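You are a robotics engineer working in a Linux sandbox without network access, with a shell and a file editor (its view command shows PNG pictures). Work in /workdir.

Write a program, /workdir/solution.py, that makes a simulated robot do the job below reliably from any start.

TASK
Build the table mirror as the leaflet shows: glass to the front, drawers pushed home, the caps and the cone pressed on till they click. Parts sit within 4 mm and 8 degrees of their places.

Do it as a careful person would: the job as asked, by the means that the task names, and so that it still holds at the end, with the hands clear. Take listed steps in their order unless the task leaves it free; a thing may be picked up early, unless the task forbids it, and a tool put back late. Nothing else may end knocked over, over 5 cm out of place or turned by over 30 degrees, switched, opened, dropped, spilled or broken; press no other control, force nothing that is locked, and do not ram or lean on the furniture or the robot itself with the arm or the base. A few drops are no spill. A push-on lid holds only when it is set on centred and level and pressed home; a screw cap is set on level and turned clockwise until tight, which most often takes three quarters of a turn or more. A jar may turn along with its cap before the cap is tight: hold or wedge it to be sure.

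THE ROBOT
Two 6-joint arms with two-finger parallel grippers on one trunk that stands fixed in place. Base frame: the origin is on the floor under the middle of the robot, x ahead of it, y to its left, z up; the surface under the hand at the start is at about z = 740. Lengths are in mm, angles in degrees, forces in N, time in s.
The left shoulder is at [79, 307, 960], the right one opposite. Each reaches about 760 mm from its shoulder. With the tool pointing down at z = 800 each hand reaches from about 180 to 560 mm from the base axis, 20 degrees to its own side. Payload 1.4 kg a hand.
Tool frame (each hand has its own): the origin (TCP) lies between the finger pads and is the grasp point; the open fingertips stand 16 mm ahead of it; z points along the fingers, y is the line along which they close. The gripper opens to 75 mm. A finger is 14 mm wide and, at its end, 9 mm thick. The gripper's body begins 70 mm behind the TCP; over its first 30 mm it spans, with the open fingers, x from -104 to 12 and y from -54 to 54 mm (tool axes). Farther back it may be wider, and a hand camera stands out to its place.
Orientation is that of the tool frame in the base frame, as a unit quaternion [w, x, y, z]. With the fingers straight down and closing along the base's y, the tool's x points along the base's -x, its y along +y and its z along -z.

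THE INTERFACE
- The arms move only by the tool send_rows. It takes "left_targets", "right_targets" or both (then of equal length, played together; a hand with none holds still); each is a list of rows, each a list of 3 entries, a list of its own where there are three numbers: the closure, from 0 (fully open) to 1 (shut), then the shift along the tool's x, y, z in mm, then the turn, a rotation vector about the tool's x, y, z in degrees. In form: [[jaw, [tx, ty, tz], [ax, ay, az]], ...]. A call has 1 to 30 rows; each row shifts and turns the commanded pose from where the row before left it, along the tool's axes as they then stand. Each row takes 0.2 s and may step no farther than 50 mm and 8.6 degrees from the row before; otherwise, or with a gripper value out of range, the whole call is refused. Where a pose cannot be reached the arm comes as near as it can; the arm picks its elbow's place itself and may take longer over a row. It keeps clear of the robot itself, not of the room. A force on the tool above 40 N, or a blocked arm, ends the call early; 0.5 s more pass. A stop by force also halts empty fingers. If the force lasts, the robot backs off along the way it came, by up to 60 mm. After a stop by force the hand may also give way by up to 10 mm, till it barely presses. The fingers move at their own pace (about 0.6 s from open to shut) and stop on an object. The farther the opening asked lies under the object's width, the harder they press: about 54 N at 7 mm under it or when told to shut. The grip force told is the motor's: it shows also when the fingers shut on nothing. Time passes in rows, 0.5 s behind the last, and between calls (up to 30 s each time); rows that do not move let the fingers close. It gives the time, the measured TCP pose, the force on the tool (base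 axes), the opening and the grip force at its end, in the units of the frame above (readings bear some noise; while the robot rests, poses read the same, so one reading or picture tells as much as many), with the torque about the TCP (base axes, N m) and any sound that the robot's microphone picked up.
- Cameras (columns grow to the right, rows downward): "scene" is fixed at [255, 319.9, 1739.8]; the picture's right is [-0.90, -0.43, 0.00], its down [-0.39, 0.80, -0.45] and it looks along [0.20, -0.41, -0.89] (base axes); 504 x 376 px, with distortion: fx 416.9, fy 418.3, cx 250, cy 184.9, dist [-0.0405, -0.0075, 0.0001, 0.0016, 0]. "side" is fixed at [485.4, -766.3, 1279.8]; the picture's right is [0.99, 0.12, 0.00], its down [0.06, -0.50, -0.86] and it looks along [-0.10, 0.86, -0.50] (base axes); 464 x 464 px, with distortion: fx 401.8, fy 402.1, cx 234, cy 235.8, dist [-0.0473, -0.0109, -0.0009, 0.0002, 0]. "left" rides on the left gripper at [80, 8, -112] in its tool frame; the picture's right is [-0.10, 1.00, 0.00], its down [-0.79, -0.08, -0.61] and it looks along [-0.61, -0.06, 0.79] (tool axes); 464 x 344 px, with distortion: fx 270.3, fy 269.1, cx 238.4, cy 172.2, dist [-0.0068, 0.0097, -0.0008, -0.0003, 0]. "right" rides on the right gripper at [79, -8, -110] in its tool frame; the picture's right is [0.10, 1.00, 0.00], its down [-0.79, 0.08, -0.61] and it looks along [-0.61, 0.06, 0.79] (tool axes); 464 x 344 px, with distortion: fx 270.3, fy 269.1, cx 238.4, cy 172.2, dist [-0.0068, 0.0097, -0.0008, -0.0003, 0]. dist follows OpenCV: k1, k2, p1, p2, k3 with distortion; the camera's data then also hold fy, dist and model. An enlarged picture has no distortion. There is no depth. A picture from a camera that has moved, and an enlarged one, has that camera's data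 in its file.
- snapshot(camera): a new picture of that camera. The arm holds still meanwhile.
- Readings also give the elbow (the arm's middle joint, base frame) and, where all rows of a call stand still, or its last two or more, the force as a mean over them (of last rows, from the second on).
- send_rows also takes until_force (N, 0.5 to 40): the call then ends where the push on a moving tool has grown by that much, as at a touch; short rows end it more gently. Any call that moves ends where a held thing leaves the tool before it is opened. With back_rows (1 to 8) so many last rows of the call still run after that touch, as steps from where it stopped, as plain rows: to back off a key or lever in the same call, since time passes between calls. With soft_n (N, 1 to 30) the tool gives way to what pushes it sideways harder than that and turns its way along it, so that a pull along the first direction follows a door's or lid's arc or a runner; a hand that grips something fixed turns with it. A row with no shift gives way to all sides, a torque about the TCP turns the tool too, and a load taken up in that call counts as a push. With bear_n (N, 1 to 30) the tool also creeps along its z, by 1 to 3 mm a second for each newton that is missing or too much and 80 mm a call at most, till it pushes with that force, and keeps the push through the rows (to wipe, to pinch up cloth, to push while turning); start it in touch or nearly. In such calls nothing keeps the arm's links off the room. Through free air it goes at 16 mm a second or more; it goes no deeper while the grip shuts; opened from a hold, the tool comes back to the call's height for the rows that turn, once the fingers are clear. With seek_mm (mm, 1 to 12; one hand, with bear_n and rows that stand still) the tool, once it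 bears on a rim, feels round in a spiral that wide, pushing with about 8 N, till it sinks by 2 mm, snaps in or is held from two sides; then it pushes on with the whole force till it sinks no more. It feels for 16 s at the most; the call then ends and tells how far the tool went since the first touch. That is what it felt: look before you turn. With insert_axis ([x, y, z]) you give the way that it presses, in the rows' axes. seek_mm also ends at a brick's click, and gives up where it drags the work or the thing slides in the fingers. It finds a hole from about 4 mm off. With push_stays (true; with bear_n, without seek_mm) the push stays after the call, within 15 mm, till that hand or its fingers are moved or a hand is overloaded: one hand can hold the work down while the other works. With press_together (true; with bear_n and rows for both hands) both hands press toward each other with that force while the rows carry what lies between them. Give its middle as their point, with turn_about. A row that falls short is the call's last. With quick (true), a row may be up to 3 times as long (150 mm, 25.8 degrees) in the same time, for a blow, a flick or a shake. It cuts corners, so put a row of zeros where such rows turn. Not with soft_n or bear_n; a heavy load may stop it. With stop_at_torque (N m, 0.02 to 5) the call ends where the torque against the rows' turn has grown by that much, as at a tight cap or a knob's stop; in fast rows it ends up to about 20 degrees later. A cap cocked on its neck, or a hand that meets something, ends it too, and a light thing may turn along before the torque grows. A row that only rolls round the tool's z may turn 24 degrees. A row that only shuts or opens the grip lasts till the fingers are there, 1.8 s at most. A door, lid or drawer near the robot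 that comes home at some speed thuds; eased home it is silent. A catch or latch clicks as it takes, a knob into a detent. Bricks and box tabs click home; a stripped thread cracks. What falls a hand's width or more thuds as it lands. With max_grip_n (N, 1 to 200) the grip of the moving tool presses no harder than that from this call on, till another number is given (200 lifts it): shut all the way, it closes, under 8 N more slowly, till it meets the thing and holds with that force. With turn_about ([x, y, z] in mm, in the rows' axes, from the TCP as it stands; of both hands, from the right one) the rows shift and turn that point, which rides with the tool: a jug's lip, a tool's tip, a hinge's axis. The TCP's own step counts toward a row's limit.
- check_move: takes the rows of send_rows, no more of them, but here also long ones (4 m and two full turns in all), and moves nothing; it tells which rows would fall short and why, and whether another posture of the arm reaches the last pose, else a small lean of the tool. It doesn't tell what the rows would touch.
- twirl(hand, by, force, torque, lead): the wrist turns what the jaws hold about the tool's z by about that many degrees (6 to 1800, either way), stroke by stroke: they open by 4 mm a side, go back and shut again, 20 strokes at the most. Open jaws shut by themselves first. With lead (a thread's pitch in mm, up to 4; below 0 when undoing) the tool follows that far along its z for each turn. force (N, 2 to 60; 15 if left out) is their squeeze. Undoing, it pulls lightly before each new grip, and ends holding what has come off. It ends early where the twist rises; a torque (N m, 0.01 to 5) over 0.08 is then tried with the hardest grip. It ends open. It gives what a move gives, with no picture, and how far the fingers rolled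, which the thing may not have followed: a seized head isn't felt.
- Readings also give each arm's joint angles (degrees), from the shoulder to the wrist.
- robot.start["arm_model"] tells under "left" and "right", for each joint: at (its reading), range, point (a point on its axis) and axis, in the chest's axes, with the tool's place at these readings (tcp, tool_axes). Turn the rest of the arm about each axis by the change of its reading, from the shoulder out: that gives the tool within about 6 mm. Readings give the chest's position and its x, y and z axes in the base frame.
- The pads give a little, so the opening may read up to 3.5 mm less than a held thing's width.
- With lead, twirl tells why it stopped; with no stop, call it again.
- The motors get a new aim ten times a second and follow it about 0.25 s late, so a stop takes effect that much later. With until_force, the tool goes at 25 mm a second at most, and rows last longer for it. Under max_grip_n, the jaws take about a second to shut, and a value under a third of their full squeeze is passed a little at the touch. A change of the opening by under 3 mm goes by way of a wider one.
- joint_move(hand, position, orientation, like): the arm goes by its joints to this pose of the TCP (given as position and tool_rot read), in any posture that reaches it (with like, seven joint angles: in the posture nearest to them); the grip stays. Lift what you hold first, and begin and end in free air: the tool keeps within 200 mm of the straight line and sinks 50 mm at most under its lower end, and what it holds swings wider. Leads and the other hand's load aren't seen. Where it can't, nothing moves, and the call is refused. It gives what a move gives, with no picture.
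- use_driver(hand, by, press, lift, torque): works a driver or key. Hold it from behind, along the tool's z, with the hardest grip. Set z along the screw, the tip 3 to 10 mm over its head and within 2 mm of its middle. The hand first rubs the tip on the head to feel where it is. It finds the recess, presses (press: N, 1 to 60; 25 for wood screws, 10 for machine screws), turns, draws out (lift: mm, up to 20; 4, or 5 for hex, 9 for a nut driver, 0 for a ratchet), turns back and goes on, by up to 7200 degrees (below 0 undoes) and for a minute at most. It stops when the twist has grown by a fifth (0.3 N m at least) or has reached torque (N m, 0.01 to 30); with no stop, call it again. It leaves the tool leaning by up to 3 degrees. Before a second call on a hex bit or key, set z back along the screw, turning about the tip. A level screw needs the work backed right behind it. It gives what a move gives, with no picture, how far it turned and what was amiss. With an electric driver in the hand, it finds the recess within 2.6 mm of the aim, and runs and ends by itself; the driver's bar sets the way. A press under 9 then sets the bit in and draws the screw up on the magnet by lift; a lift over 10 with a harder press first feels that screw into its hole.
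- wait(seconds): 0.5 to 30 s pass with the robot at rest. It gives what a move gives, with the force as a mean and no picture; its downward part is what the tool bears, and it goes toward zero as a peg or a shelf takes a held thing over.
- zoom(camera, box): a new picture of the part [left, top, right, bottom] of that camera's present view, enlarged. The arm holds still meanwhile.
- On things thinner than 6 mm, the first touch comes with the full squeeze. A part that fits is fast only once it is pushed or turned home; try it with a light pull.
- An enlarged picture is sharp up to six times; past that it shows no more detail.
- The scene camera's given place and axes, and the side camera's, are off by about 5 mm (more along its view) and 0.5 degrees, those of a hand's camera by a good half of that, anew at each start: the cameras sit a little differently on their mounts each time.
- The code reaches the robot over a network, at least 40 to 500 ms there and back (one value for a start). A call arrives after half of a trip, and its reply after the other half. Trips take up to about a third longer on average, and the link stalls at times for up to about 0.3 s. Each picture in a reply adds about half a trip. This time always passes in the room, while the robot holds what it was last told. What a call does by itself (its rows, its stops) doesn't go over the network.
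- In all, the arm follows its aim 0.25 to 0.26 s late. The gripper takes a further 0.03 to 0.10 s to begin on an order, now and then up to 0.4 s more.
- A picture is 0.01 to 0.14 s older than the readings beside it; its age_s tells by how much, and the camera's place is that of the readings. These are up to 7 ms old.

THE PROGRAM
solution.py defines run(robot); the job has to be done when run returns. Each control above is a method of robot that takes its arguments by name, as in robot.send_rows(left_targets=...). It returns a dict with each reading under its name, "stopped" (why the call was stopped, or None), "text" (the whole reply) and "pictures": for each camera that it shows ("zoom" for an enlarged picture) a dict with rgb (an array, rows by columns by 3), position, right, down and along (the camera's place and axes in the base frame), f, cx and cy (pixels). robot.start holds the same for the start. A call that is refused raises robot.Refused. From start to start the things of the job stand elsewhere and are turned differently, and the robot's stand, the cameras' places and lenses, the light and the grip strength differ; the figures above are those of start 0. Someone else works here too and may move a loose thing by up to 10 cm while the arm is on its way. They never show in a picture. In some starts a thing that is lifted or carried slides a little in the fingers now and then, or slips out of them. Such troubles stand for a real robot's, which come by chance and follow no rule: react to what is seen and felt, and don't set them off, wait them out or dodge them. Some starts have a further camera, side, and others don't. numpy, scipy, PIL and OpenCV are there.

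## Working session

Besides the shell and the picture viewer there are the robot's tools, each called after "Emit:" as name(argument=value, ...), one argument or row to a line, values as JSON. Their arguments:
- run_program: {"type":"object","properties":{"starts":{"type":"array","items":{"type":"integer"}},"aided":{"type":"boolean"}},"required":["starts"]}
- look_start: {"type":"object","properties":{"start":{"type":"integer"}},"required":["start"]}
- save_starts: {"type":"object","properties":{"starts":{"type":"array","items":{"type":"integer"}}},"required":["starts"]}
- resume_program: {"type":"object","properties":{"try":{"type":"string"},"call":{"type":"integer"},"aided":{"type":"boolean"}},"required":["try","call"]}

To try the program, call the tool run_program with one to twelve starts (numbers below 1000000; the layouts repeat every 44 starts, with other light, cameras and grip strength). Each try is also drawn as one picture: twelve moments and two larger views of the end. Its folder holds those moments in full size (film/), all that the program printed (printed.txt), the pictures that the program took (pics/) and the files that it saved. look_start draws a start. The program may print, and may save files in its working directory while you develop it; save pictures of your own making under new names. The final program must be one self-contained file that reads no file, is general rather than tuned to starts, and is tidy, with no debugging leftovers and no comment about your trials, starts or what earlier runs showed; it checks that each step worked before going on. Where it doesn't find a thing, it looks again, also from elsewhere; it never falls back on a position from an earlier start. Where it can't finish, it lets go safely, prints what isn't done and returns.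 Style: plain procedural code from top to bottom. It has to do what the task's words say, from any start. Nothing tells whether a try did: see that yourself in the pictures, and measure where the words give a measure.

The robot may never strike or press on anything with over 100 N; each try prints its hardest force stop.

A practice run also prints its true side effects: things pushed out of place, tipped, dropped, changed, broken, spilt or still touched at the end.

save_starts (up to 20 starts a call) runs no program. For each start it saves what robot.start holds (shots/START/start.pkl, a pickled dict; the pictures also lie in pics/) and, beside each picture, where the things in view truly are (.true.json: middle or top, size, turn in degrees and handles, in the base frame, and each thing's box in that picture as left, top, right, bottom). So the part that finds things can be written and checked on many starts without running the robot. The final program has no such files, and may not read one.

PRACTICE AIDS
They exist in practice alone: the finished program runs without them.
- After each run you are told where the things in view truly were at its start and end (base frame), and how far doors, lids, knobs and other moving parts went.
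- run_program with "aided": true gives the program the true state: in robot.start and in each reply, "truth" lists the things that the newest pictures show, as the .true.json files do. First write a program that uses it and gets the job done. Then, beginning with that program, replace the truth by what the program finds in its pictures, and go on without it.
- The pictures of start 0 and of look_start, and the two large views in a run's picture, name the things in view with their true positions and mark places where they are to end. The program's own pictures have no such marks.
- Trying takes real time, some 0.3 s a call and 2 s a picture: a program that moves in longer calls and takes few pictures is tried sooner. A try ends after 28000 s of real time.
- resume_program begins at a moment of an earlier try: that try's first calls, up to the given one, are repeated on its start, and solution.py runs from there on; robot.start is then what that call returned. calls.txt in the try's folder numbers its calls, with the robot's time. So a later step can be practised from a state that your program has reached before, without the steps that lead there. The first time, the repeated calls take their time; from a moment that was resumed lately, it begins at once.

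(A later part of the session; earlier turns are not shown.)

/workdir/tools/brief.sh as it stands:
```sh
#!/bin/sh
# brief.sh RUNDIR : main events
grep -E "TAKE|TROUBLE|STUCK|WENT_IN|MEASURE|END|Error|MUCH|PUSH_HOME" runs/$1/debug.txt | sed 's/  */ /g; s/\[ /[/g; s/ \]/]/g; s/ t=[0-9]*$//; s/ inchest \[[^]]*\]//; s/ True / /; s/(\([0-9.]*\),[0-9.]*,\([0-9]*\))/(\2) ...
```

View /workdir/runs/035_start29/film.png

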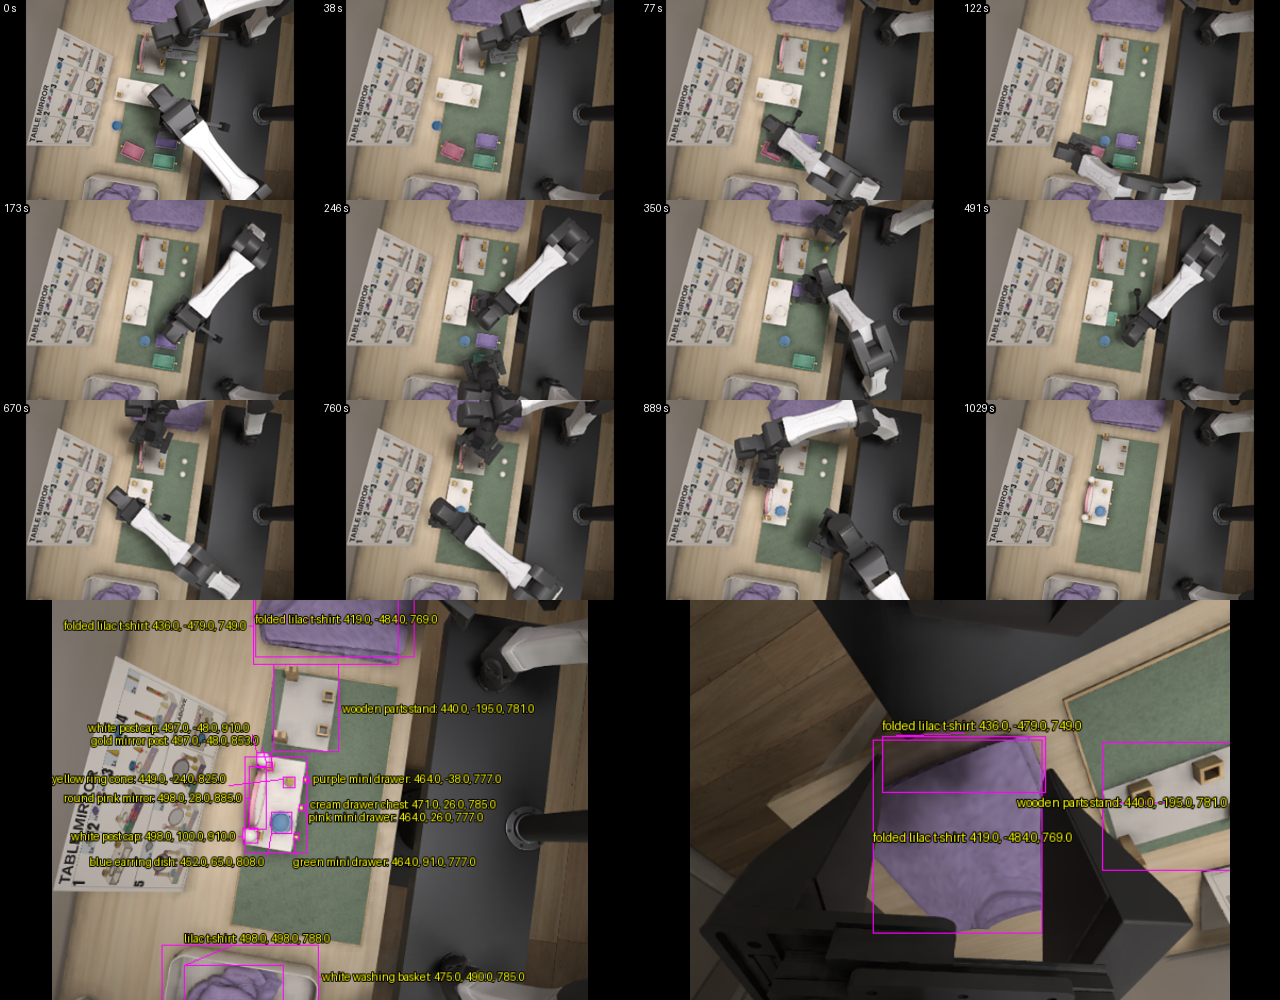

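```bash
cd /workdir; cp solution.py v/sol_035_debug.py; for s in 28 34; do echo == $s; sh tools/brief.sh 035_start$s "PUSH\|moved" | sed -n '/TAKE mirror/,$p' | grep -v "MEASURE \(green\|pink\|purple\|dish\|cone\|post\)"; done
```

```text
== 28
[406] TAKE mirror right pitch 30 w 9.8 cost 0.0
[432] WENT_IN mirror []
[443] MEASURE mirror 0.67(456) off [-2.4 -1.3 1.] r[-2.6 -0.6 -0.2]
[446] MEASURE mirror 0.65(458) off [-2.5 -0.9 0.3] r[-0.3 0.2 0.6]
[452] MEASURE mirror 0.62(452) off [-1.3 -0.1 -0.5] r[0.4 -0.1 -0.2]
[452] TROUBLE not well seated: mirror
[464] TAKE mirror right pitch 30 w 9.8 cost 0.5
[481] MEASURE mirror 0.67(472) off [0.3 -1. 0.8] r[-1.2 -0.3 -0.3]
[481] TAKE cap 2 right pitch 12 w 26.6 cost 0.0
[506] WENT_IN cap 2 ['snap']
[511] MEASURE cap 2 0.50(156) off [0.4 0.1 1.8] r[-0.2 -0.2 -180.]
[511] TAKE cap 1 left pitch 22 w 26.6 cost 0.4
[544] WENT_IN cap 1 ['snap']
[549] MEASURE cap 1 0.53(158) off [-0.7 0.2 1.] r[-2.3 -0.9 165.]
[553] MEASURE mirror 0.71(339) off [1.2 -0.2 1.1] r[0. 0.1 0.3]
[553] MEASURE cap 1 False 0.00(0) NONE
[553] MEASURE cap 2 False 0.00(0) NONE
[556] MEASURE cap 1 0.57(68) off [0.4 0.5 0.9] r[-0.3 0.1 165.]
[556] MEASURE cap 2 0.67(73) off [0.2 0.1 1.4] r[-1.1 -0.5 180.]
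[557] END t=1259 cpu=106
== 34
[426] TAKE mirror right pitch 45 w 9.8 cost 0.5
[451] STUCK mirror []
[464] WENT_IN mirror []
[476] MEASURE mirror 0.61(466) off [-0.7 -0.7 1.2] r[-1.5 0.1 -0.2]
[476] TAKE cap 2 right pitch 30 w 26.6 cost 0.7
[502] WENT_IN cap 2 ['snap']
[507] MEASURE cap 2 0.75(159) off [0.7 -0.2 1.3] r[0.5 0.4 165.]
[507] TAKE cap 1 left pitch 22 w 26.6 cost 0.4
[537] STUCK cap 1 []
[546] held cap 1 slid MUCH [-5.8 -0.1 2.7 0.8 28.6 0.] r[-37.6 8.7 145.7]
[554] STUCK cap 1 []
[569] STUCK cap 1 []
[594] STUCK cap 1 []
[614] STUCK cap 1 []
[630] STUCK cap 1 []
[641] STUCK cap 1 []
[657] STUCK cap 1 []
[670] TROUBLE the cap 1 does not go into its seat
[680] TAKE cap 1 left pitch 22 w 26.6 cost 0.4
[704] WENT_IN cap 1 ['snap']
[709] MEASURE cap 1 0.71(154) off [-1.7 0.5 1.2] r[-0.5 0.4 150.]
[713] MEASURE mirror 0.67(325) off [4.2 0. 1.3] r[-0.3 -0.1 -0.]
[713] MEASURE cap 1 False 0.00(0) NONE
[713] MEASURE cap 2 False 0.00(0) NONE
[716] MEASURE mirror 0.61(276) off [4.4 0.2 1.] r[-0.1 0. -0.2]
[716] MEASURE cap 1 0.63(49) off [-0.7 1.1 1.4] r[0.1 0.3 150.]
[716] MEASURE cap 2 0.50(53) off [0.6 0.1 2.1] r[-0.1 -0.1 165.]
[719] MEASURE mirror 0.70(326) off [4.1 0.1 0.9] r[0. 0. -0.6]
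[719] TROUBLE not well seated: mirror
[727] TAKE mirror right pitch 30 w 9.8 cost 1.4
[744] MEASURE mirror 0.60(453) off [-0.4 -1. 1.7] r[-1.1 -0.4 -0.1]
[747] MEASURE mirror 0.65(332) off [0.8 0.1 1.6] r[-0.1 0.1 0.1]
[747] MEASURE cap 1 False 0.00(0) NONE
[747] MEASURE cap 2 False 0.00(0) NONE
[750] MEASURE cap 1 False 0.49(14) off [0.8 0.3 1.4] r[-0.1 0.1 150.]
[750] MEASURE cap 2 0.62(48) off [0.8 -0.3 2.7] r[-1. -1.2 165.]
[754] END t=1656 cpu=148
```

```bash
cd /workdir; ls; ls runs | tail -12; wc -l src/*
```

```text
pics
runs
shots
solution.py
src
start0
tools
v
033_start24
033_start25
033_start26
033_start27
035_start28
035_start29
035_start30
035_start31
035_start32
035_start33
035_start34
035_start35
      0 src/__pycache__
    339 src/cell.py
    216 src/debug.py
     63 src/dev0.py
     33 src/dev1.py
    240 src/find.py
     75 src/geo.py
     10 src/head.txt
    633 src/job.py
     56 src/kin.py
    270 src/move.py
    138 src/parts.py
    377 src/plan.py
    346 src/see.py
    137 src/shape.py
   2933 total
```

```bash
cd /workdir; sed -n 1,420p src/job.py
```

```text
from plan import *

MOST_TROUBLES = 10

# ---------------------------------------------------------------- getting to know the table

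def loose():
    """The things that should lie on the table, the big ones first."""
    names = ['chest', *DRAWERS, 'stand', 'mirror', 'post 1', 'post 2', 'dish', 'cone', 'cap 1', 'cap 2']
    return [name for name in names if name not in SEATED and name != HELD.get('name')]


def survey():
    """Park the arms and find the things with the fixed cameras."""
    park_both()
    names = loose()
    for camera in [camera for camera in ('scene', 'side') if camera in JOB['robot'].start['pictures']]:
        view = overview(camera) if names else None
        if view is not None:
            take_stock(view, names)
            note_elbow_room()
        names = [name for name in names if name not in PLACE]
    if 'board' not in PLACE:
        raise Trouble('the felt board is not found')


def calibrate(hand):
    """Learn where the hand and its camera truly are from looks at the board."""
    s, cov, good = SIDE[hand], None, 0
    park(OTHER[hand])
    for x, y, heading, gap in ((190, -20, 15, 75), (70, -40, 55, 52), (170, -60, -20, 75), (120, 0, 35, 75), (220, -70, 0, 75)):
        T = viewpoint(hand, apply(PLACE['board'], (-s * x, y, 20)), (310, 340, 280), [-s * heading], (6, 16, 26))
        if T is None:
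            continue
        ARM[hand]['gap'] = gap
        travel(hand, T)
        if good < 2:
            cov = tune_mount(hand, cov)
        good += look(hand) == 'found'
        if good == 3:
            ARM[hand]['tuned'] = True
            return
    raise Trouble(f'the {hand} camera cannot make out the board')


def require(*names):
    """Search with the hands' cameras for those of the things that the fixed cameras do not show."""
    for hand, s in SIDE.items():
        for x, y, heading in ((0, -60, 30), (0, 110, 50), (200, 110, 0), (200, -70, 0), (330, 0, -45), (-130, 0, 70)):
            missing = [name for name in names if name not in PLACE and name != HELD.get('name')]
            if not missing:
                return
            T = viewpoint(hand, apply(PLACE['board'], (-s * x, y, 0)), (300, 360), -s * (heading + np.array([0, 25, -25])))
            if T is not None and HELD.get('hand', hand) == hand:
                go_to_look(hand, T)
                if look(hand) == 'found':
                    take_stock(JOB['views'][0], missing)
                    note_elbow_room()
    missing = [name for name in names if name not in PLACE and name != HELD.get('name')]
    if missing:
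        PHANTOMS.clear()
        raise Trouble('not found: ' + ', '.join(missing))


def views_round(spot, headings, count):
    """Hands and poses for looking at a spot from different sides; the hand that is out already comes first."""
    hands, views = sorted(SIDE, key=lambda hand: -np.abs(read_joints(hand) - PARKED).max()), []
    for heading in headings:
        poses = ((hand, viewpoint(hand, spot, (260, 310, 380), heading + np.array([0, 12, -12]), (12, 24, 0, 36))) for hand in hands)
        views += [view for view in poses if view[1] is not None][:1]
        if len(views) == count:
            break
    return views


def go_to_look(hand, T):
    park(OTHER[hand])
    ARM[hand]['gap'] = 75
    travel(hand, T)


def examine(name):
    """Look closely, from two sides, at how a part lies."""
    spot, views = middle_of(*thing(name)), []
    for hand, T in views_round(spot, (30, -30, 70, -70, 0, 110, -110), 4):
        if len(views) < 2 and not out_of_sight(hand, T, spot, [name]):
            go_to_look(hand, T)
            if look(hand, near=spot + (shape_of(name)['radius'] + 12) * box((-0.8, 0.8), (-0.8, 0.8), (-0.5, 0.5))) == 'found':
                views.append(JOB['views'][-1])
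    UNSURE.discard(name)
    if views:
        seek(views, name, [(spot, UP)], True)
    if name not in PLACE:
        PHANTOMS.append(spot)
        raise Trouble(f'the {name} is not where it seemed to be')


# ---------------------------------------------------------------- taking and putting down

def take(name, plan, lift=None):
    hand, way = plan['hand'], plan['way']

    def stops():
        part = PLACE[name] @ plan['turn']
        return stops_of(part, way, lift_of(name, part) if lift is None else lift)

    park(OTHER[hand])
    ARM[hand]['gap'] = opening(name, way)
    for _ in range(4):
        travel(hand, stops()[2])
        verdict = look(hand, name, apply(stops()[0], box((-25, 25), (-35, 35), (-15, 15))), True)
        if verdict != 'found' and JOB.get('missed') != name:
            JOB['missed'] = name
            UNSURE.update({name} - {'chest'})
            raise Trouble(f'the {name} is not seen where it was')
        if np.less(gap_between(tool_pose(hand), stops()[2]), (9, 5)).all():
            break
    JOB['missed'] = None
    if reach_cost(hand, stops()) > plan['cost'] + 5:
        raise Trouble(f'the {name} lies too far out for this grip')
    ARM[hand]['way out'] = stops()[2]
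    met = slide(hand, stops()[2] @ pose((0, 0, 3)), stops()[0] @ pose((0, 0, -7)), step=8, until_force=18)
    if not met:
        look(hand, name)
    held, lifted, _ = stops()
    if met or not move_to(hand, held, 5):
        UNSURE.update({name} - {'chest'})
        raise Trouble(f'the hand met something on its way to the {name}')
    play(hand, [[1.0, [0, 0, 0], [0, 0, 0]]], max_grip_n=40)
    if not max(way['width'] - 5.5, 1.0) < read_gap(hand) < way['width'] + 2.5:
        PHANTOMS.extend([middle_of(*thing(name))] * (verdict != 'found'))
        forget(name)
        raise Trouble(f'the fingers did not close on the {name}')
    off = inv(tool_pose(hand)) @ held
    off = pose(off[:3, 3] * (1, 0, 1), rotvec(off) * (0, 1, 0))
    HELD.update(hand=hand, name=name, T=off @ inv(way['G']), way=way)
    forget(name)
    ARM[hand]['way out'] = lifted
    slide(hand, lifted, step=7)


def see_place(onto, near=()):
    """Look at the held part and its place; the chest is watched by the free hand too, whose view is the wider."""
    hand = HELD['hand']
    unwatched = bool(onto) and look(OTHER[hand], 'chest', anew=True) != 'found'
    if look(hand, 'chest' if onto else 'board', near, unwatched) != 'found' and unwatched:
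        raise Trouble(f"the place for the {HELD['name']} is not where it was")
    if onto and len(near) and not unwatched:
        look_across(OTHER[hand], near)


def approach(goal, shift, onto=()):
    """Bring the held part before its goal, along -shift; goal gives the part's pose from what is known at the time."""
    hand, name = HELD['hand'], HELD['name']

    def tool():
        return shifted(goal(), shift + 6 * unit(shift)) @ inv(HELD['T'])

    park(OTHER[hand])
    travel(hand, stand_off(hand, tool()))
    if onto:
        watch(tool())
    see_place(onto)
    if (np.isinf(reach_cost(hand, stops_of(goal(), HELD['way'], shift)))
            or place_room(hand, name, HELD['way'], goal(), shift, list(onto)) < 0):
        raise Trouble(f'the {name} cannot be put there as it lies in the fingers')
    travel(hand, tool())


def line_up(goal, shift, spots, onto=(), rough=False):
    """Hold the part clear of its goal by the shift, and correct by sight till these spots of it are true."""
    hand, out = HELD['hand'], unit(shift)
    for tries in range(4):
        see_place(onto, np.vstack([apply(goal(), spots), apply(held_pose(), spots)]))
        T = shifted(goal(), shift) @ inv(HELD['T'])
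        ARM[hand]['way out'] = shifted(T, 3 * out)
        off = np.linalg.norm(np.cross(apply(held_pose(), spots) - apply(goal(), spots), out), axis=1).max()
        if tries == 3 or (off < 1.3 and tries) or (off < 3 and rough):
            return
        slide(hand, shifted(T, 3 * out), shifted(T, -2 * out), step=3)


def insert(part, shift, beyond, limit, radius):
    """Ease the held part to this pose, and so far beyond, circling at the mouth so that it does not catch there.

    A part that bears on a rim from above skids away from the shoulder, so the circle draws toward that.
    Ends where the arm stays behind by more than the limit; gives the way that the part has still to go.
    """
    hand, T, out = HELD['hand'], part @ inv(HELD['T']), unit(shift)
    depth = np.linalg.norm(shift) - CLEAR
    u, inward = unit(np.cross(out, (1, 2, 3))), out[2] * toward_shoulder(hand, T)
    stops = [shifted(T, out * (depth + 2 - 6.5 * s) + inward * max(0.4, 3 * s - 1.2)
                     + radius * min(1, 6 * s, 6 - 6 * s) * (u * np.cos(19 * s) + np.cross(out, u) * np.sin(19 * s)))
             for s in np.linspace(0, 1, 22)]
    for left in np.linspace(max(depth - 7, -beyond), -beyond, 1 + int(np.ceil(max(depth - 9, 0) / 16))):
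        lag = -push(hand, *stops, shifted(T, left * out)) @ out
        stops = []
        if lag > limit:
            break
    return left + lag


def hook_in(part):
    """Set the held dish into its ring: one edge first, along to the wall, then level. Gives the way still to go."""
    hand, T = HELD['hand'], part @ inv(HELD['T'])

    def tipped(toward, angle, shift, height):
        edge = part[:3, 3] + 22 * toward
        return motion(np.r_[shift * toward + height * UP, angle * np.cross(UP, toward)], edge) @ T

    ahead = unit(np.cross(T[:3, 1], UP))
    toward = max(ahead, -ahead, key=lambda way: margin_of(joints_for(hand, tipped(way, 9, -4, 2))))
    path = ((9, -4, 8), (9, -4, 1), (9, 3.5, 1), (3, 3, 0.5), (0, 1.5, -1.5))
    return -1.5 - push(hand, *(tipped(toward, *stop) for stop in path), step=5)[2]


def let_go():
    """Take the push off the part, open the fingers and stand back."""
    hand, way = HELD['hand'], HELD['way']
    if ARM[hand].get('aim') is not None:
        slide(hand, tool_pose(hand), step=2)
    HELD.clear()
    ARM[hand]['way out'] = tool_pose(hand) @ way['back']
    set_gap(hand, way['width'] + 10)
    slide(hand, ARM[hand]['way out'], step=9)


def put_down(goal):
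    hand, name, lift = HELD['hand'], HELD['name'], lift_of(HELD['name'], goal)
    approach(lambda: goal, lift)
    low = shifted(goal, max(2 - over_ground(hand_at(hand, goal @ inv(HELD['T']), read_gap(hand))[:2]), 0) * UP)
    line_up(lambda: low, lift, shape_of(name)['corners'], rough=name != 'mirror')
    push(hand, shifted(low, 0.8 * lift) @ inv(HELD['T']), shifted(low, -1.5 * UP) @ inv(HELD['T']))
    let_go()
    PLACE[name] = goal
    settle_on(name, goal, leeway(name, 2, 2) + spread(0, 0, 1, 0.5, 0.5, 0))
    if tilt_of(goal) > 3:
        examine(name)
    elif look(hand, name, apply(goal, shape_of(name)['corners']), True) in ('gone', 'unclear'):
        raise Trouble(f'the {name} does not stand where it was put')


def put_by(name, avoid=None):
    """Put a part, which may be in the hand already, at a free place and facing the robot as far as may be."""
    if HELD and HELD['name'] != name:
        put_by(HELD['name'], avoid)
    goals, costs = spare_poses(name, avoid)
    plan = None if lies_flat(name) else plan_carry(name, goals, costs + askew(goals) * (kind_of(name) not in ROUND), 20 * UP)
    plan = plan or (plan_rescue(name) if name != 'chest' else None)
    if plan is None:
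        JOB['cramped'] = True
        raise Trouble(f'the {name} cannot be put by')
    if not HELD:
        take(name, plan)
    put_down(plan['goal'])


def fetch(name, goals, costs, shift, onto=()):
    """Take a part so that it can be brought to one of the goals, putting it by on the way if need be."""
    if HELD and HELD['name'] != name:
        put_by(HELD['name'], lane_of(PLACE['chest']) if onto else None)
    for detours in range(5):
        plan = plan_carry(name, goals, costs, shift, onto)
        awkward = plan is None or (plan['cost'] > np.min(costs) + 7 and not detours)
        detour = plan_detour(name, goals, costs, shift, onto) if awkward else None
        if detour and (plan is None or detour['cost'] + 2 < plan['cost']):
            plan = detour
        if plan is None and (lies_flat(name) or not detours and (HELD or kind_of(name) not in STAND_SEATS)):
            put_by(name)
            continue
        if plan is None:
            break
        if not HELD:
            take(name, plan)
        if plan is not detour:
            return plan['goal']
        put_down(plan['goal'])
    JOB['cramped'] = bool(onto)
    raise Trouble(f'the {name} cannot be brought to its place')


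# ---------------------------------------------------------------- checking the parts on the chest

SURE = 0.45     # the score from which one view of a part is enough
# how a part may lie off its seat (spreads along and about the chest's axes)
PLAY = {'drawer': (0.7, 4, 0.25, 0.3, 0.3, 0.7), 'cone': (2, 2, 2, 3, 3, 0.01), 'dish': (2, 2, 1.5, 4, 4, 0.01),
        'post': (1, 1, 3, 1.5, 1.5, 1), 'mirror': (4, 0.8, 1.5, 2, 1, 0.7), 'cap': (2, 2, 2.5, 3, 3, 0.01)}
# how far off its seat it may be seen
GOOD_ENOUGH = {'drawer': (4, 2, 4), 'cone': (4, 4, 5), 'dish': (3.5, 3.5, 3), 'post': (4, 4, 4), 'mirror': (2.5, 5, 5), 'cap': (4.5, 4.5, 6)}


def seat_near(name, at):
    """The seat for a part that is nearest to this pose on the chest."""
    seats = [seat @ turn for seat in seats_of(name) for turn in twins(name)]
    return min(seats, key=lambda seat: sum(gap_between(seat, at)))


def settled(name, at):
    """The seat of a part that was measured at this pose; the mirror and the drawers keep what they have of their play."""
    seat = seat_near(name, at)
    free = {'mirror': (1, 0, 0), 'drawer': (0, at[1, 3] < seat[1, 3], 0)}.get(kind_of(name), 0)
    return shifted(seat, (at - seat)[:3, 3] * free)


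def sits_well(name, at):
    seat = seat_near(name, at)
    off = middle_of(shape_of(name), at) - middle_of(shape_of(name), seat)
    if name in DRAWERS and off[1] > 0:     # it cannot have passed its stop
        off[1] /= 3
    turn = tilt_of(at) if kind_of(name) in ROUND else gap_between(seat, at)[1]
    return np.linalg.norm(off / GOOD_ENOUGH[kind_of(name)]) < 1 and turn < 6


def inspect(names, hand=None):
    """See that the parts sit as they should, from where the hand is or else from other sides.

    Those that do count as done; the others stay where they are seen, or are lost.
    """
    best, absent = dict.fromkeys(names, (0, None)), set()
    headings = yaw_of(PLACE['chest']) + np.array([90, 55, 125, 20, 160, -90, -55, -125, -10, -170])
    for hand, T in [(hand, None)] * bool(hand) + views_round(apply(PLACE['chest'], (0, 0, 80)), headings, 3):
        unsure = [name for name, (score, at) in best.items() if score < SURE or not sits_well(name, at)]
        if not unsure:
            break
        if T is not None:
            go_to_look(hand, T)
        near = np.vstack([apply(PLACE[name], shape_of(name)['corners']) for name in unsure])
        verdict = look(hand, 'chest', near, True)
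        if verdict == 'gone' and T is not None:
            raise Trouble('the chest is not where it was')
        for name in unsure * (verdict == 'found'):
            at, score, plain = measure(name, SEATED[name], spread(*PLAY[kind_of(name)]))
            if score > max(best[name][0], FOUND):
                best[name] = score, at
            elif plain:
                absent.add(name)
    for name, (score, at) in best.items():
        if at is None and name in absent:
            unseat(name)
        elif at is None or sits_well(name, at):
            set_on_chest(name, SEATED[name] if at is None else settled(name, at))
            DONE.add(name)
        else:
            set_on_chest(name, at)
            DONE.discard(name)
    amiss = [name for name in names if name not in DONE]
    if amiss:
        raise Trouble('not well seated: ' + ', '.join(amiss))


# ---------------------------------------------------------------- the leaflet's steps

def in_lane(chest, names, margin):
    """Those of the loose parts that lie in the room which the work needs round the chest, or within a margin of it."""
    lane = lane_of(chest)[:, None, :2]
    return [name for name in names if name in PLACE and name not in SEATED
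            and np.linalg.norm(lane - apply(PLACE[name], shape_of(name)['probes'])[:, :2], axis=2).min() < margin]


def set_chest():
    """Stand the chest where the work on it is easy, with the dish out of the way; elsewhere, if it was cramped."""
    cramped = JOB.pop('cramped', False)
    for name in in_lane(PLACE['chest'], DRAWERS, 9)[:cramped * (JOB['troubles'] % 2)]:
        return put_by(name, lane_of(PLACE['chest']))
    JOB['tight'] += [PLACE['chest']] * cramped
    poses, costs = chest_places()
    present = np.inf if tilt_of(PLACE['chest']) > 2 or cramped else chest_costs(PLACE['chest'][None], -1)[0] + crowding(PLACE['chest'])
    stays = present <= costs.min() + (20 if SEATED else 4)
    best = PLACE['chest'] if stays else poses[costs.argmin()]
    for name in in_lane(best, ['dish'], 22):
        put_by(name, lane_of(best))
    if not stays:
        near = alike(poses, best, 0.2, 25) & (costs < costs.min() + 3)
        put_down(fetch('chest', poses[near], costs[near], 20 * UP))


def went_in(name, part, shift, attempt):
    """Try to put the held part in its seat; a cap or the cone is pressed on till it clicks."""
    hand, kind = HELD['hand'], kind_of(name)
    JOB['heard'] = ''
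    if kind == 'drawer':
        room = min(distance_between(finger, thing('chest')) for finger in hand_at(hand, part @ inv(HELD['T']), 58)[:2])
        return insert(part, shift, np.clip(1.2 * room - 3, -6, 8), 2.8 + 0.4 * attempt, 1.6) < 9
    if kind == 'dish':
        return hook_in(part) < 1.3 + attempt
    left = insert(part, shift, 1.5, 4, min(1.6 + 0.5 * attempt, 3) if kind != 'mirror' else 0.4)
    if kind in ('post', 'mirror'):
        return left < 7
    for press in (3.5, 5.5, 7.5, 9.5):
        if left < DEPTH[kind] - 2 and 'snap' not in JOB['heard']:
            push(hand, shifted(part, -press * UP) @ inv(HELD['T']))
    return 'snap' in JOB['heard'] or (left < 2.5 and attempt > 0)


def slide_mirror(hand, x):
    """Slide the held mirror, which is so far off the middle, along its tabs."""
    if abs(x) > 0.7:
        move_to(hand, shifted(tool_pose(hand), 1.5 * UP - x * PLACE['chest'][:3, 0]), 1.5, 0.8)


def bring(name, seat):
    """Fetch a part, put it in its seat and let go of it; gives the hand that did so."""
    kind = kind_of(name)
    spots = {'drawer': box((-29, 29), (DRAWER_LENGTH,), (0, 31)), 'post': square((0, 0), 7, (0, 22)),
             'mirror': box((-80, 80), (0,), (-TAB_HALF,))}.get(kind, circle(shape_of(name)['half'][0], 0, n=8))
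    onto = ['chest'] + [n for n in SEATED if kind in ('mirror', 'cap') and kind_of(n) in ('post', 'mirror') and n != name]
    unseat(name)
    entry, shift = entry_of(name, seat)
    goals = PLACE['chest'] @ entry @ twins(name)
    goal = fetch(name, goals, np.zeros(len(goals)), PLACE['chest'][:3, :3] @ shift, onto)
    entry = entry @ twins(name)[np.abs(goals - goal).sum(axis=(1, 2)).argmin()]
    hand = HELD['hand']
    closing = unit((inv(PLACE['chest']) @ goal @ inv(HELD['T']))[:3, 1] * (1, 1, 0))
    across = {'drawer': (1, 0, 0), 'mirror': (-1, 0, 0)}.get(kind, closing)
    other = unit(np.cross(shift, across))
    approach(lambda: PLACE['chest'] @ entry, PLACE['chest'][:3, :3] @ shift, onto)
    for attempt, (a, b) in enumerate([(0, 0), (0, 0), (0, 2), (0, -2), (1.5, 0), (-1.5, 0), (0, 4), (0, -4)]):
        aside = pose(a * np.array(across) + b * other * (0.6 if kind == 'drawer' else 1))
        line_up(lambda: PLACE['chest'] @ aside @ entry, PLACE['chest'][:3, :3] @ shift, spots, onto)
        if went_in(name, PLACE['chest'] @ aside @ entry, PLACE['chest'][:3, :3] @ shift, attempt):
```

```bash
cd /workdir; sed -n 420,640p src/job.py
```

```text
        if went_in(name, PLACE['chest'] @ aside @ entry, PLACE['chest'][:3, :3] @ shift, attempt):
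            if name == 'mirror':
                see_place(onto, apply(held_pose(), spots))
                slide_mirror(hand, (inv(PLACE['chest']) @ held_pose())[0, 3])
            at = inv(PLACE['chest']) @ held_pose()
            set_on_chest(name, shifted(seat, (0, (at - seat)[1, 3], 0)) if kind == 'drawer' else entry)
            let_go()
            if kind in ('cone', 'cap') and JOB['heard'].rfind('snap') <= JOB['heard'].rfind('pop'):
                raise Trouble(f'the {name} has not clicked on')
            return hand
        slide(hand, ARM[hand]['way out'], step=4)
    put_by(name)
    raise Trouble(f'the {name} does not go into its seat')


def plan_push(name):
    """The best hand, and its pose in the drawer's frame, for pushing on the drawer's knob with shut fingers."""
    home, options = PLACE['chest'] @ seats_of(name)[0], [(np.inf, None, None)]
    for aside, pitch, lean in [(0, 54, 0), *box((-90, -65, 65, 90), (0, 18, 34), (0, 15, 30))]:
        G = pose((0, 0, 17), (lean, 0, 0)) @ tool_down((0, 0, 0), 90 + aside, pitch) @ pose((0, 0, -11))
        G = shifted(G, (0, -13 - apply(G, box((-7, 7), (-10, 10), (7, 15)))[:, 1].max(), 0))
        stops = [home @ shifted(G, (0, 3, 0))] + [PLACE[name] @ shifted(G, (0, -14, z)) for z in (0, 25)]
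        for hand in SIDE:
            cost = reach_cost(hand, stops) + np.abs(joints_for(hand, stops[1]) - read_joints(hand)).max() / 50 + abs(lean - 15) / 40
            if cost < min(options, key=lambda option: option[0])[0] and room_round(hand_at(hand, stops[0], 0), [name]) > 1.5:
                room = min(min(room_round(hand_at(hand, T, 0)[2:]), trunk_room(hand, T), arm_room(hand, T),
                               over_ground(hand_at(hand, T, 0)[2:]) - 6,
                               room_round(hand_at(hand, T, 0)[:2], ['chest', *SEATED])) for T in stops)
                options.append((cost + room_cost(room), hand, G))
    cost, hand, G = min(options, key=lambda option: option[0])
    if np.isinf(cost):
        JOB['cramped'] = True
        raise Trouble(f'the {name} cannot be reached to push it home')
    return hand, G


def see_drawer(hand, name):
    """Measure a drawer that stands out of its bay."""
    if look(hand, 'chest', apply(PLACE[name], box((-36, 36), (-15, 25), (0, 40))), True) != 'found':
        raise Trouble('the chest is not where it was')
    at, score, _ = measure(name, SEATED[name], spread(0.8, 5, 1.5, 3, 0.4, 0.8))
    if score < FOUND:
        unseat(name)
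        raise Trouble(f'the {name} is not seen in its bay')
    set_on_chest(name, at)


def push_home(name):
    """Push a drawer by its knob to its stop; the light chest may give way a little."""
    home = seats_of(name)[0]
    hand, G = plan_push(name)
    park(OTHER[hand])
    ARM[hand]['gap'] = 0
    travel(hand, PLACE[name] @ shifted(G, (0, -20, 22)))
    if look(hand, 'chest', anew=True) in ('gone', 'unclear'):
        raise Trouble('the chest is not where it was')
    ARM[hand]['way out'] = PLACE[name] @ shifted(G, (0, -20, 22))
    slide(hand, PLACE[name] @ shifted(G, (0, -14, 0)), step=6)
    move_to(hand, PLACE[name] @ shifted(G, (0, -7, 0)), 4)
    out = max((home - SEATED[name])[1, 3], 0)
    for y in np.linspace(-out, 3 + min(JOB['troubles'], 3), int(out / 20) + 2)[1:]:
        if push(hand, PLACE['chest'] @ home @ shifted(G, (0, y, 0))) @ PLACE['chest'][:3, 1] > 7:
            break
    set_on_chest(name, home)
    slide(hand, PLACE[name] @ shifted(G, (0, -14, 0)), PLACE[name] @ shifted(G, (0, -20, 22)), step=6)


def in_bay(name):
    """Whether a drawer lies deep enough in its bay to be pushed home."""
    at = inv(PLACE['chest'] @ seats_of(name)[0]) @ PLACE[name]
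    return abs(at[0, 3]) < 5 and -62 < at[1, 3] < 4 and abs(at[2, 3]) < 11 and np.linalg.norm(rotvec(at)) < 14


def fit_drawer(name):
    if name not in SEATED:
        see_drawer(bring(name, seats_of(name)[0]), name)
    push_home(name)
    inspect([name])


def centre_mirror():
    """Slide the mirror along its tabs to the middle."""
    seat, x = seats_of('mirror')[0], SEATED['mirror'][0, 3]
    unseat('mirror')
    plan = plan_carry('mirror', (PLACE['chest'] @ seat)[None], 0, UP, ['chest', *SEATED])
    if plan is None:
        raise Trouble('the mirror cannot be reached')
    take('mirror', dict(plan, turn=np.eye(4)), 0.5 * UP)
    slide_mirror(plan['hand'], x)
    set_on_chest('mirror', seat)
    let_go()


def fit_mirror():
    seat = seats_of('mirror')[0]
    off = (inv(PLACE['chest']) @ PLACE['mirror'] - seat)[:3] if 'mirror' in PLACE else np.inf
    if (np.abs(off) < [(0.2, 0.2, 0.2, 13), (0.2, 0.2, 0.2, 4), (0.2, 0.2, 0.2, 4)]).all():
        set_on_chest('mirror', inv(PLACE['chest']) @ PLACE['mirror'])
        centre_mirror()
    else:
        bring('mirror', seat)
    inspect(['mirror'])


def waiting(kind):
    return [name for name in PARTS if kind_of(name) == kind and name not in DONE]


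def vacant(kind):
    """The seats for this kind of part in which none is done."""
    taken = [SEATED[name][0, 3] for name in DONE if kind_of(name) == kind]
    return [seat for seat in SEATS[kind] if all(abs(x - seat[0, 3]) > 30 for x in taken)]


def bother(name, seat):
    """How ill it suits to go on with this part and seat.

    What is begun comes first, then what is easy; but the farther socket comes before the nearer, whose post would bar the way.
    """
    if name == HELD.get('name') or (name in SEATED and gap_between(SEATED[name], seat)[0] < 60):
        return -1000.0
    if kind_of(name) in ROUND:
        return np.linalg.norm((PLACE[name] - PLACE['chest'] @ seat)[:2, 3])
    entry, shift = entry_of(name, seat)
    errand = name, PLACE['chest'] @ entry @ twins(name), 0, PLACE['chest'][:3, :3] @ shift, ['chest']
    plan = plan_carry(*errand) or plan_detour(*errand)
    cost = plan['cost'] if plan else 1000
    return cost - (kind_of(name) == 'post') * np.linalg.norm(apply(PLACE['chest'], seat[:3, 3]) - PLACE.get('stand', seat)[:3, 3]) / 10


def next_step():
    """Do the first step of the leaflet that is still open; tells whether there was one."""
    kind = next((kind for kind in ('drawer', 'cone', 'dish', 'post', 'mirror', 'cap') if waiting(kind)), None)
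    if HELD.get('name') == 'chest':
        put_by('chest')
    require('chest', *waiting(kind))
    for name in sorted(UNSURE & set(PLACE)):
        examine(name)
    for name in DRAWERS:
        if name in PLACE and name not in SEATED and in_bay(name):
            set_on_chest(name, inv(PLACE['chest']) @ PLACE[name])
    if all(name in DRAWERS or (name in DONE and kind_of(name) != 'post') for name in SEATED) and JOB.pop('chest unset', False):
        set_chest()
    elif kind == 'drawer':
        fit_drawer(min(waiting(kind), key=lambda name: bother(name, seats_of(name)[0])))
    elif kind == 'mirror':
        fit_mirror()
    elif kind:
        name, seat = min(((name, seat) for name in waiting(kind) for seat in vacant(kind)), key=lambda pair: bother(*pair))
        inspect([name], bring(name, seat))
    else:
        inspect(PARTS[1:])
    return kind is not None


def recover():
    """Get the hands out of the way and take a new look at everything."""
    command('wait', seconds=1.0)
    if HELD and not still_held():
        HELD.clear()
    for hand in SIDE:
        way_out = ARM[hand].pop('way out', None)
        if way_out is not None:
            set_gap(hand, ARM[hand]['gap'])
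            slide(hand, way_out, step=6)
        if np.abs(read_joints(hand) - PARKED).max() > 4 and tool_pose(hand)[2, 3] < 960:
            slide(hand, raised(hand, tool_pose(hand), np.clip(990 - tool_pose(hand)[2, 3], 0, 90)), step=10)
    survey()
    for hand in SIDE:
        if not ARM[hand].get('tuned'):
            calibrate(hand)
    JOB['chest unset'] = True


def lay_down():
    """Lower what is held, however it lies in the fingers, on to the freest place in reach, and let go of it."""
    hand, name = HELD['hand'], HELD['name']
    corners = apply(held_pose(), shape_of(name)['corners'])
    parts = np.array([shifted(held_pose(), spot - np.r_[corners.mean(axis=0)[:2], corners[:, 2].min()])
                      for spot in board_poses(20, (0,))[:, :3, 3]])
    tools = parts @ inv(HELD['T'])
    T = tools[(reach_cost(hand, [tools, along(tools, 30 * UP)]) - np.minimum(free_room(name, parts), 50)).argmin()]
    travel(hand, shifted(T, 30 * UP))
    slide(hand, shifted(T, -2 * UP), step=3, until_force=8)
    let_go()


def wind_up():
    """Put down what is still held and take the hands away."""
    for action in (recover, lambda: HELD and put_by(HELD['name']), lambda: HELD and lay_down(), recover):
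        try:
            action()
        except Trouble as trouble:
            print('Trouble:', trouble)


def run(robot):
    cv2.setNumThreads(1)
    begin(robot)
    most_done = 0
    while JOB['troubles'] < MOST_TROUBLES:
        try:
            recover()
            while next_step():
                if len(DONE) > most_done:
                    most_done, JOB['troubles'] = len(DONE), 0
            park_both()
            print('The mirror is built.')
            return
        except Trouble as trouble:
            print('Trouble:', trouble)
            JOB['troubles'] += 1
    wind_up()
    print('Not done:', ', '.join(name for name in PARTS[1:] if name not in DONE) or 'the last check')
```

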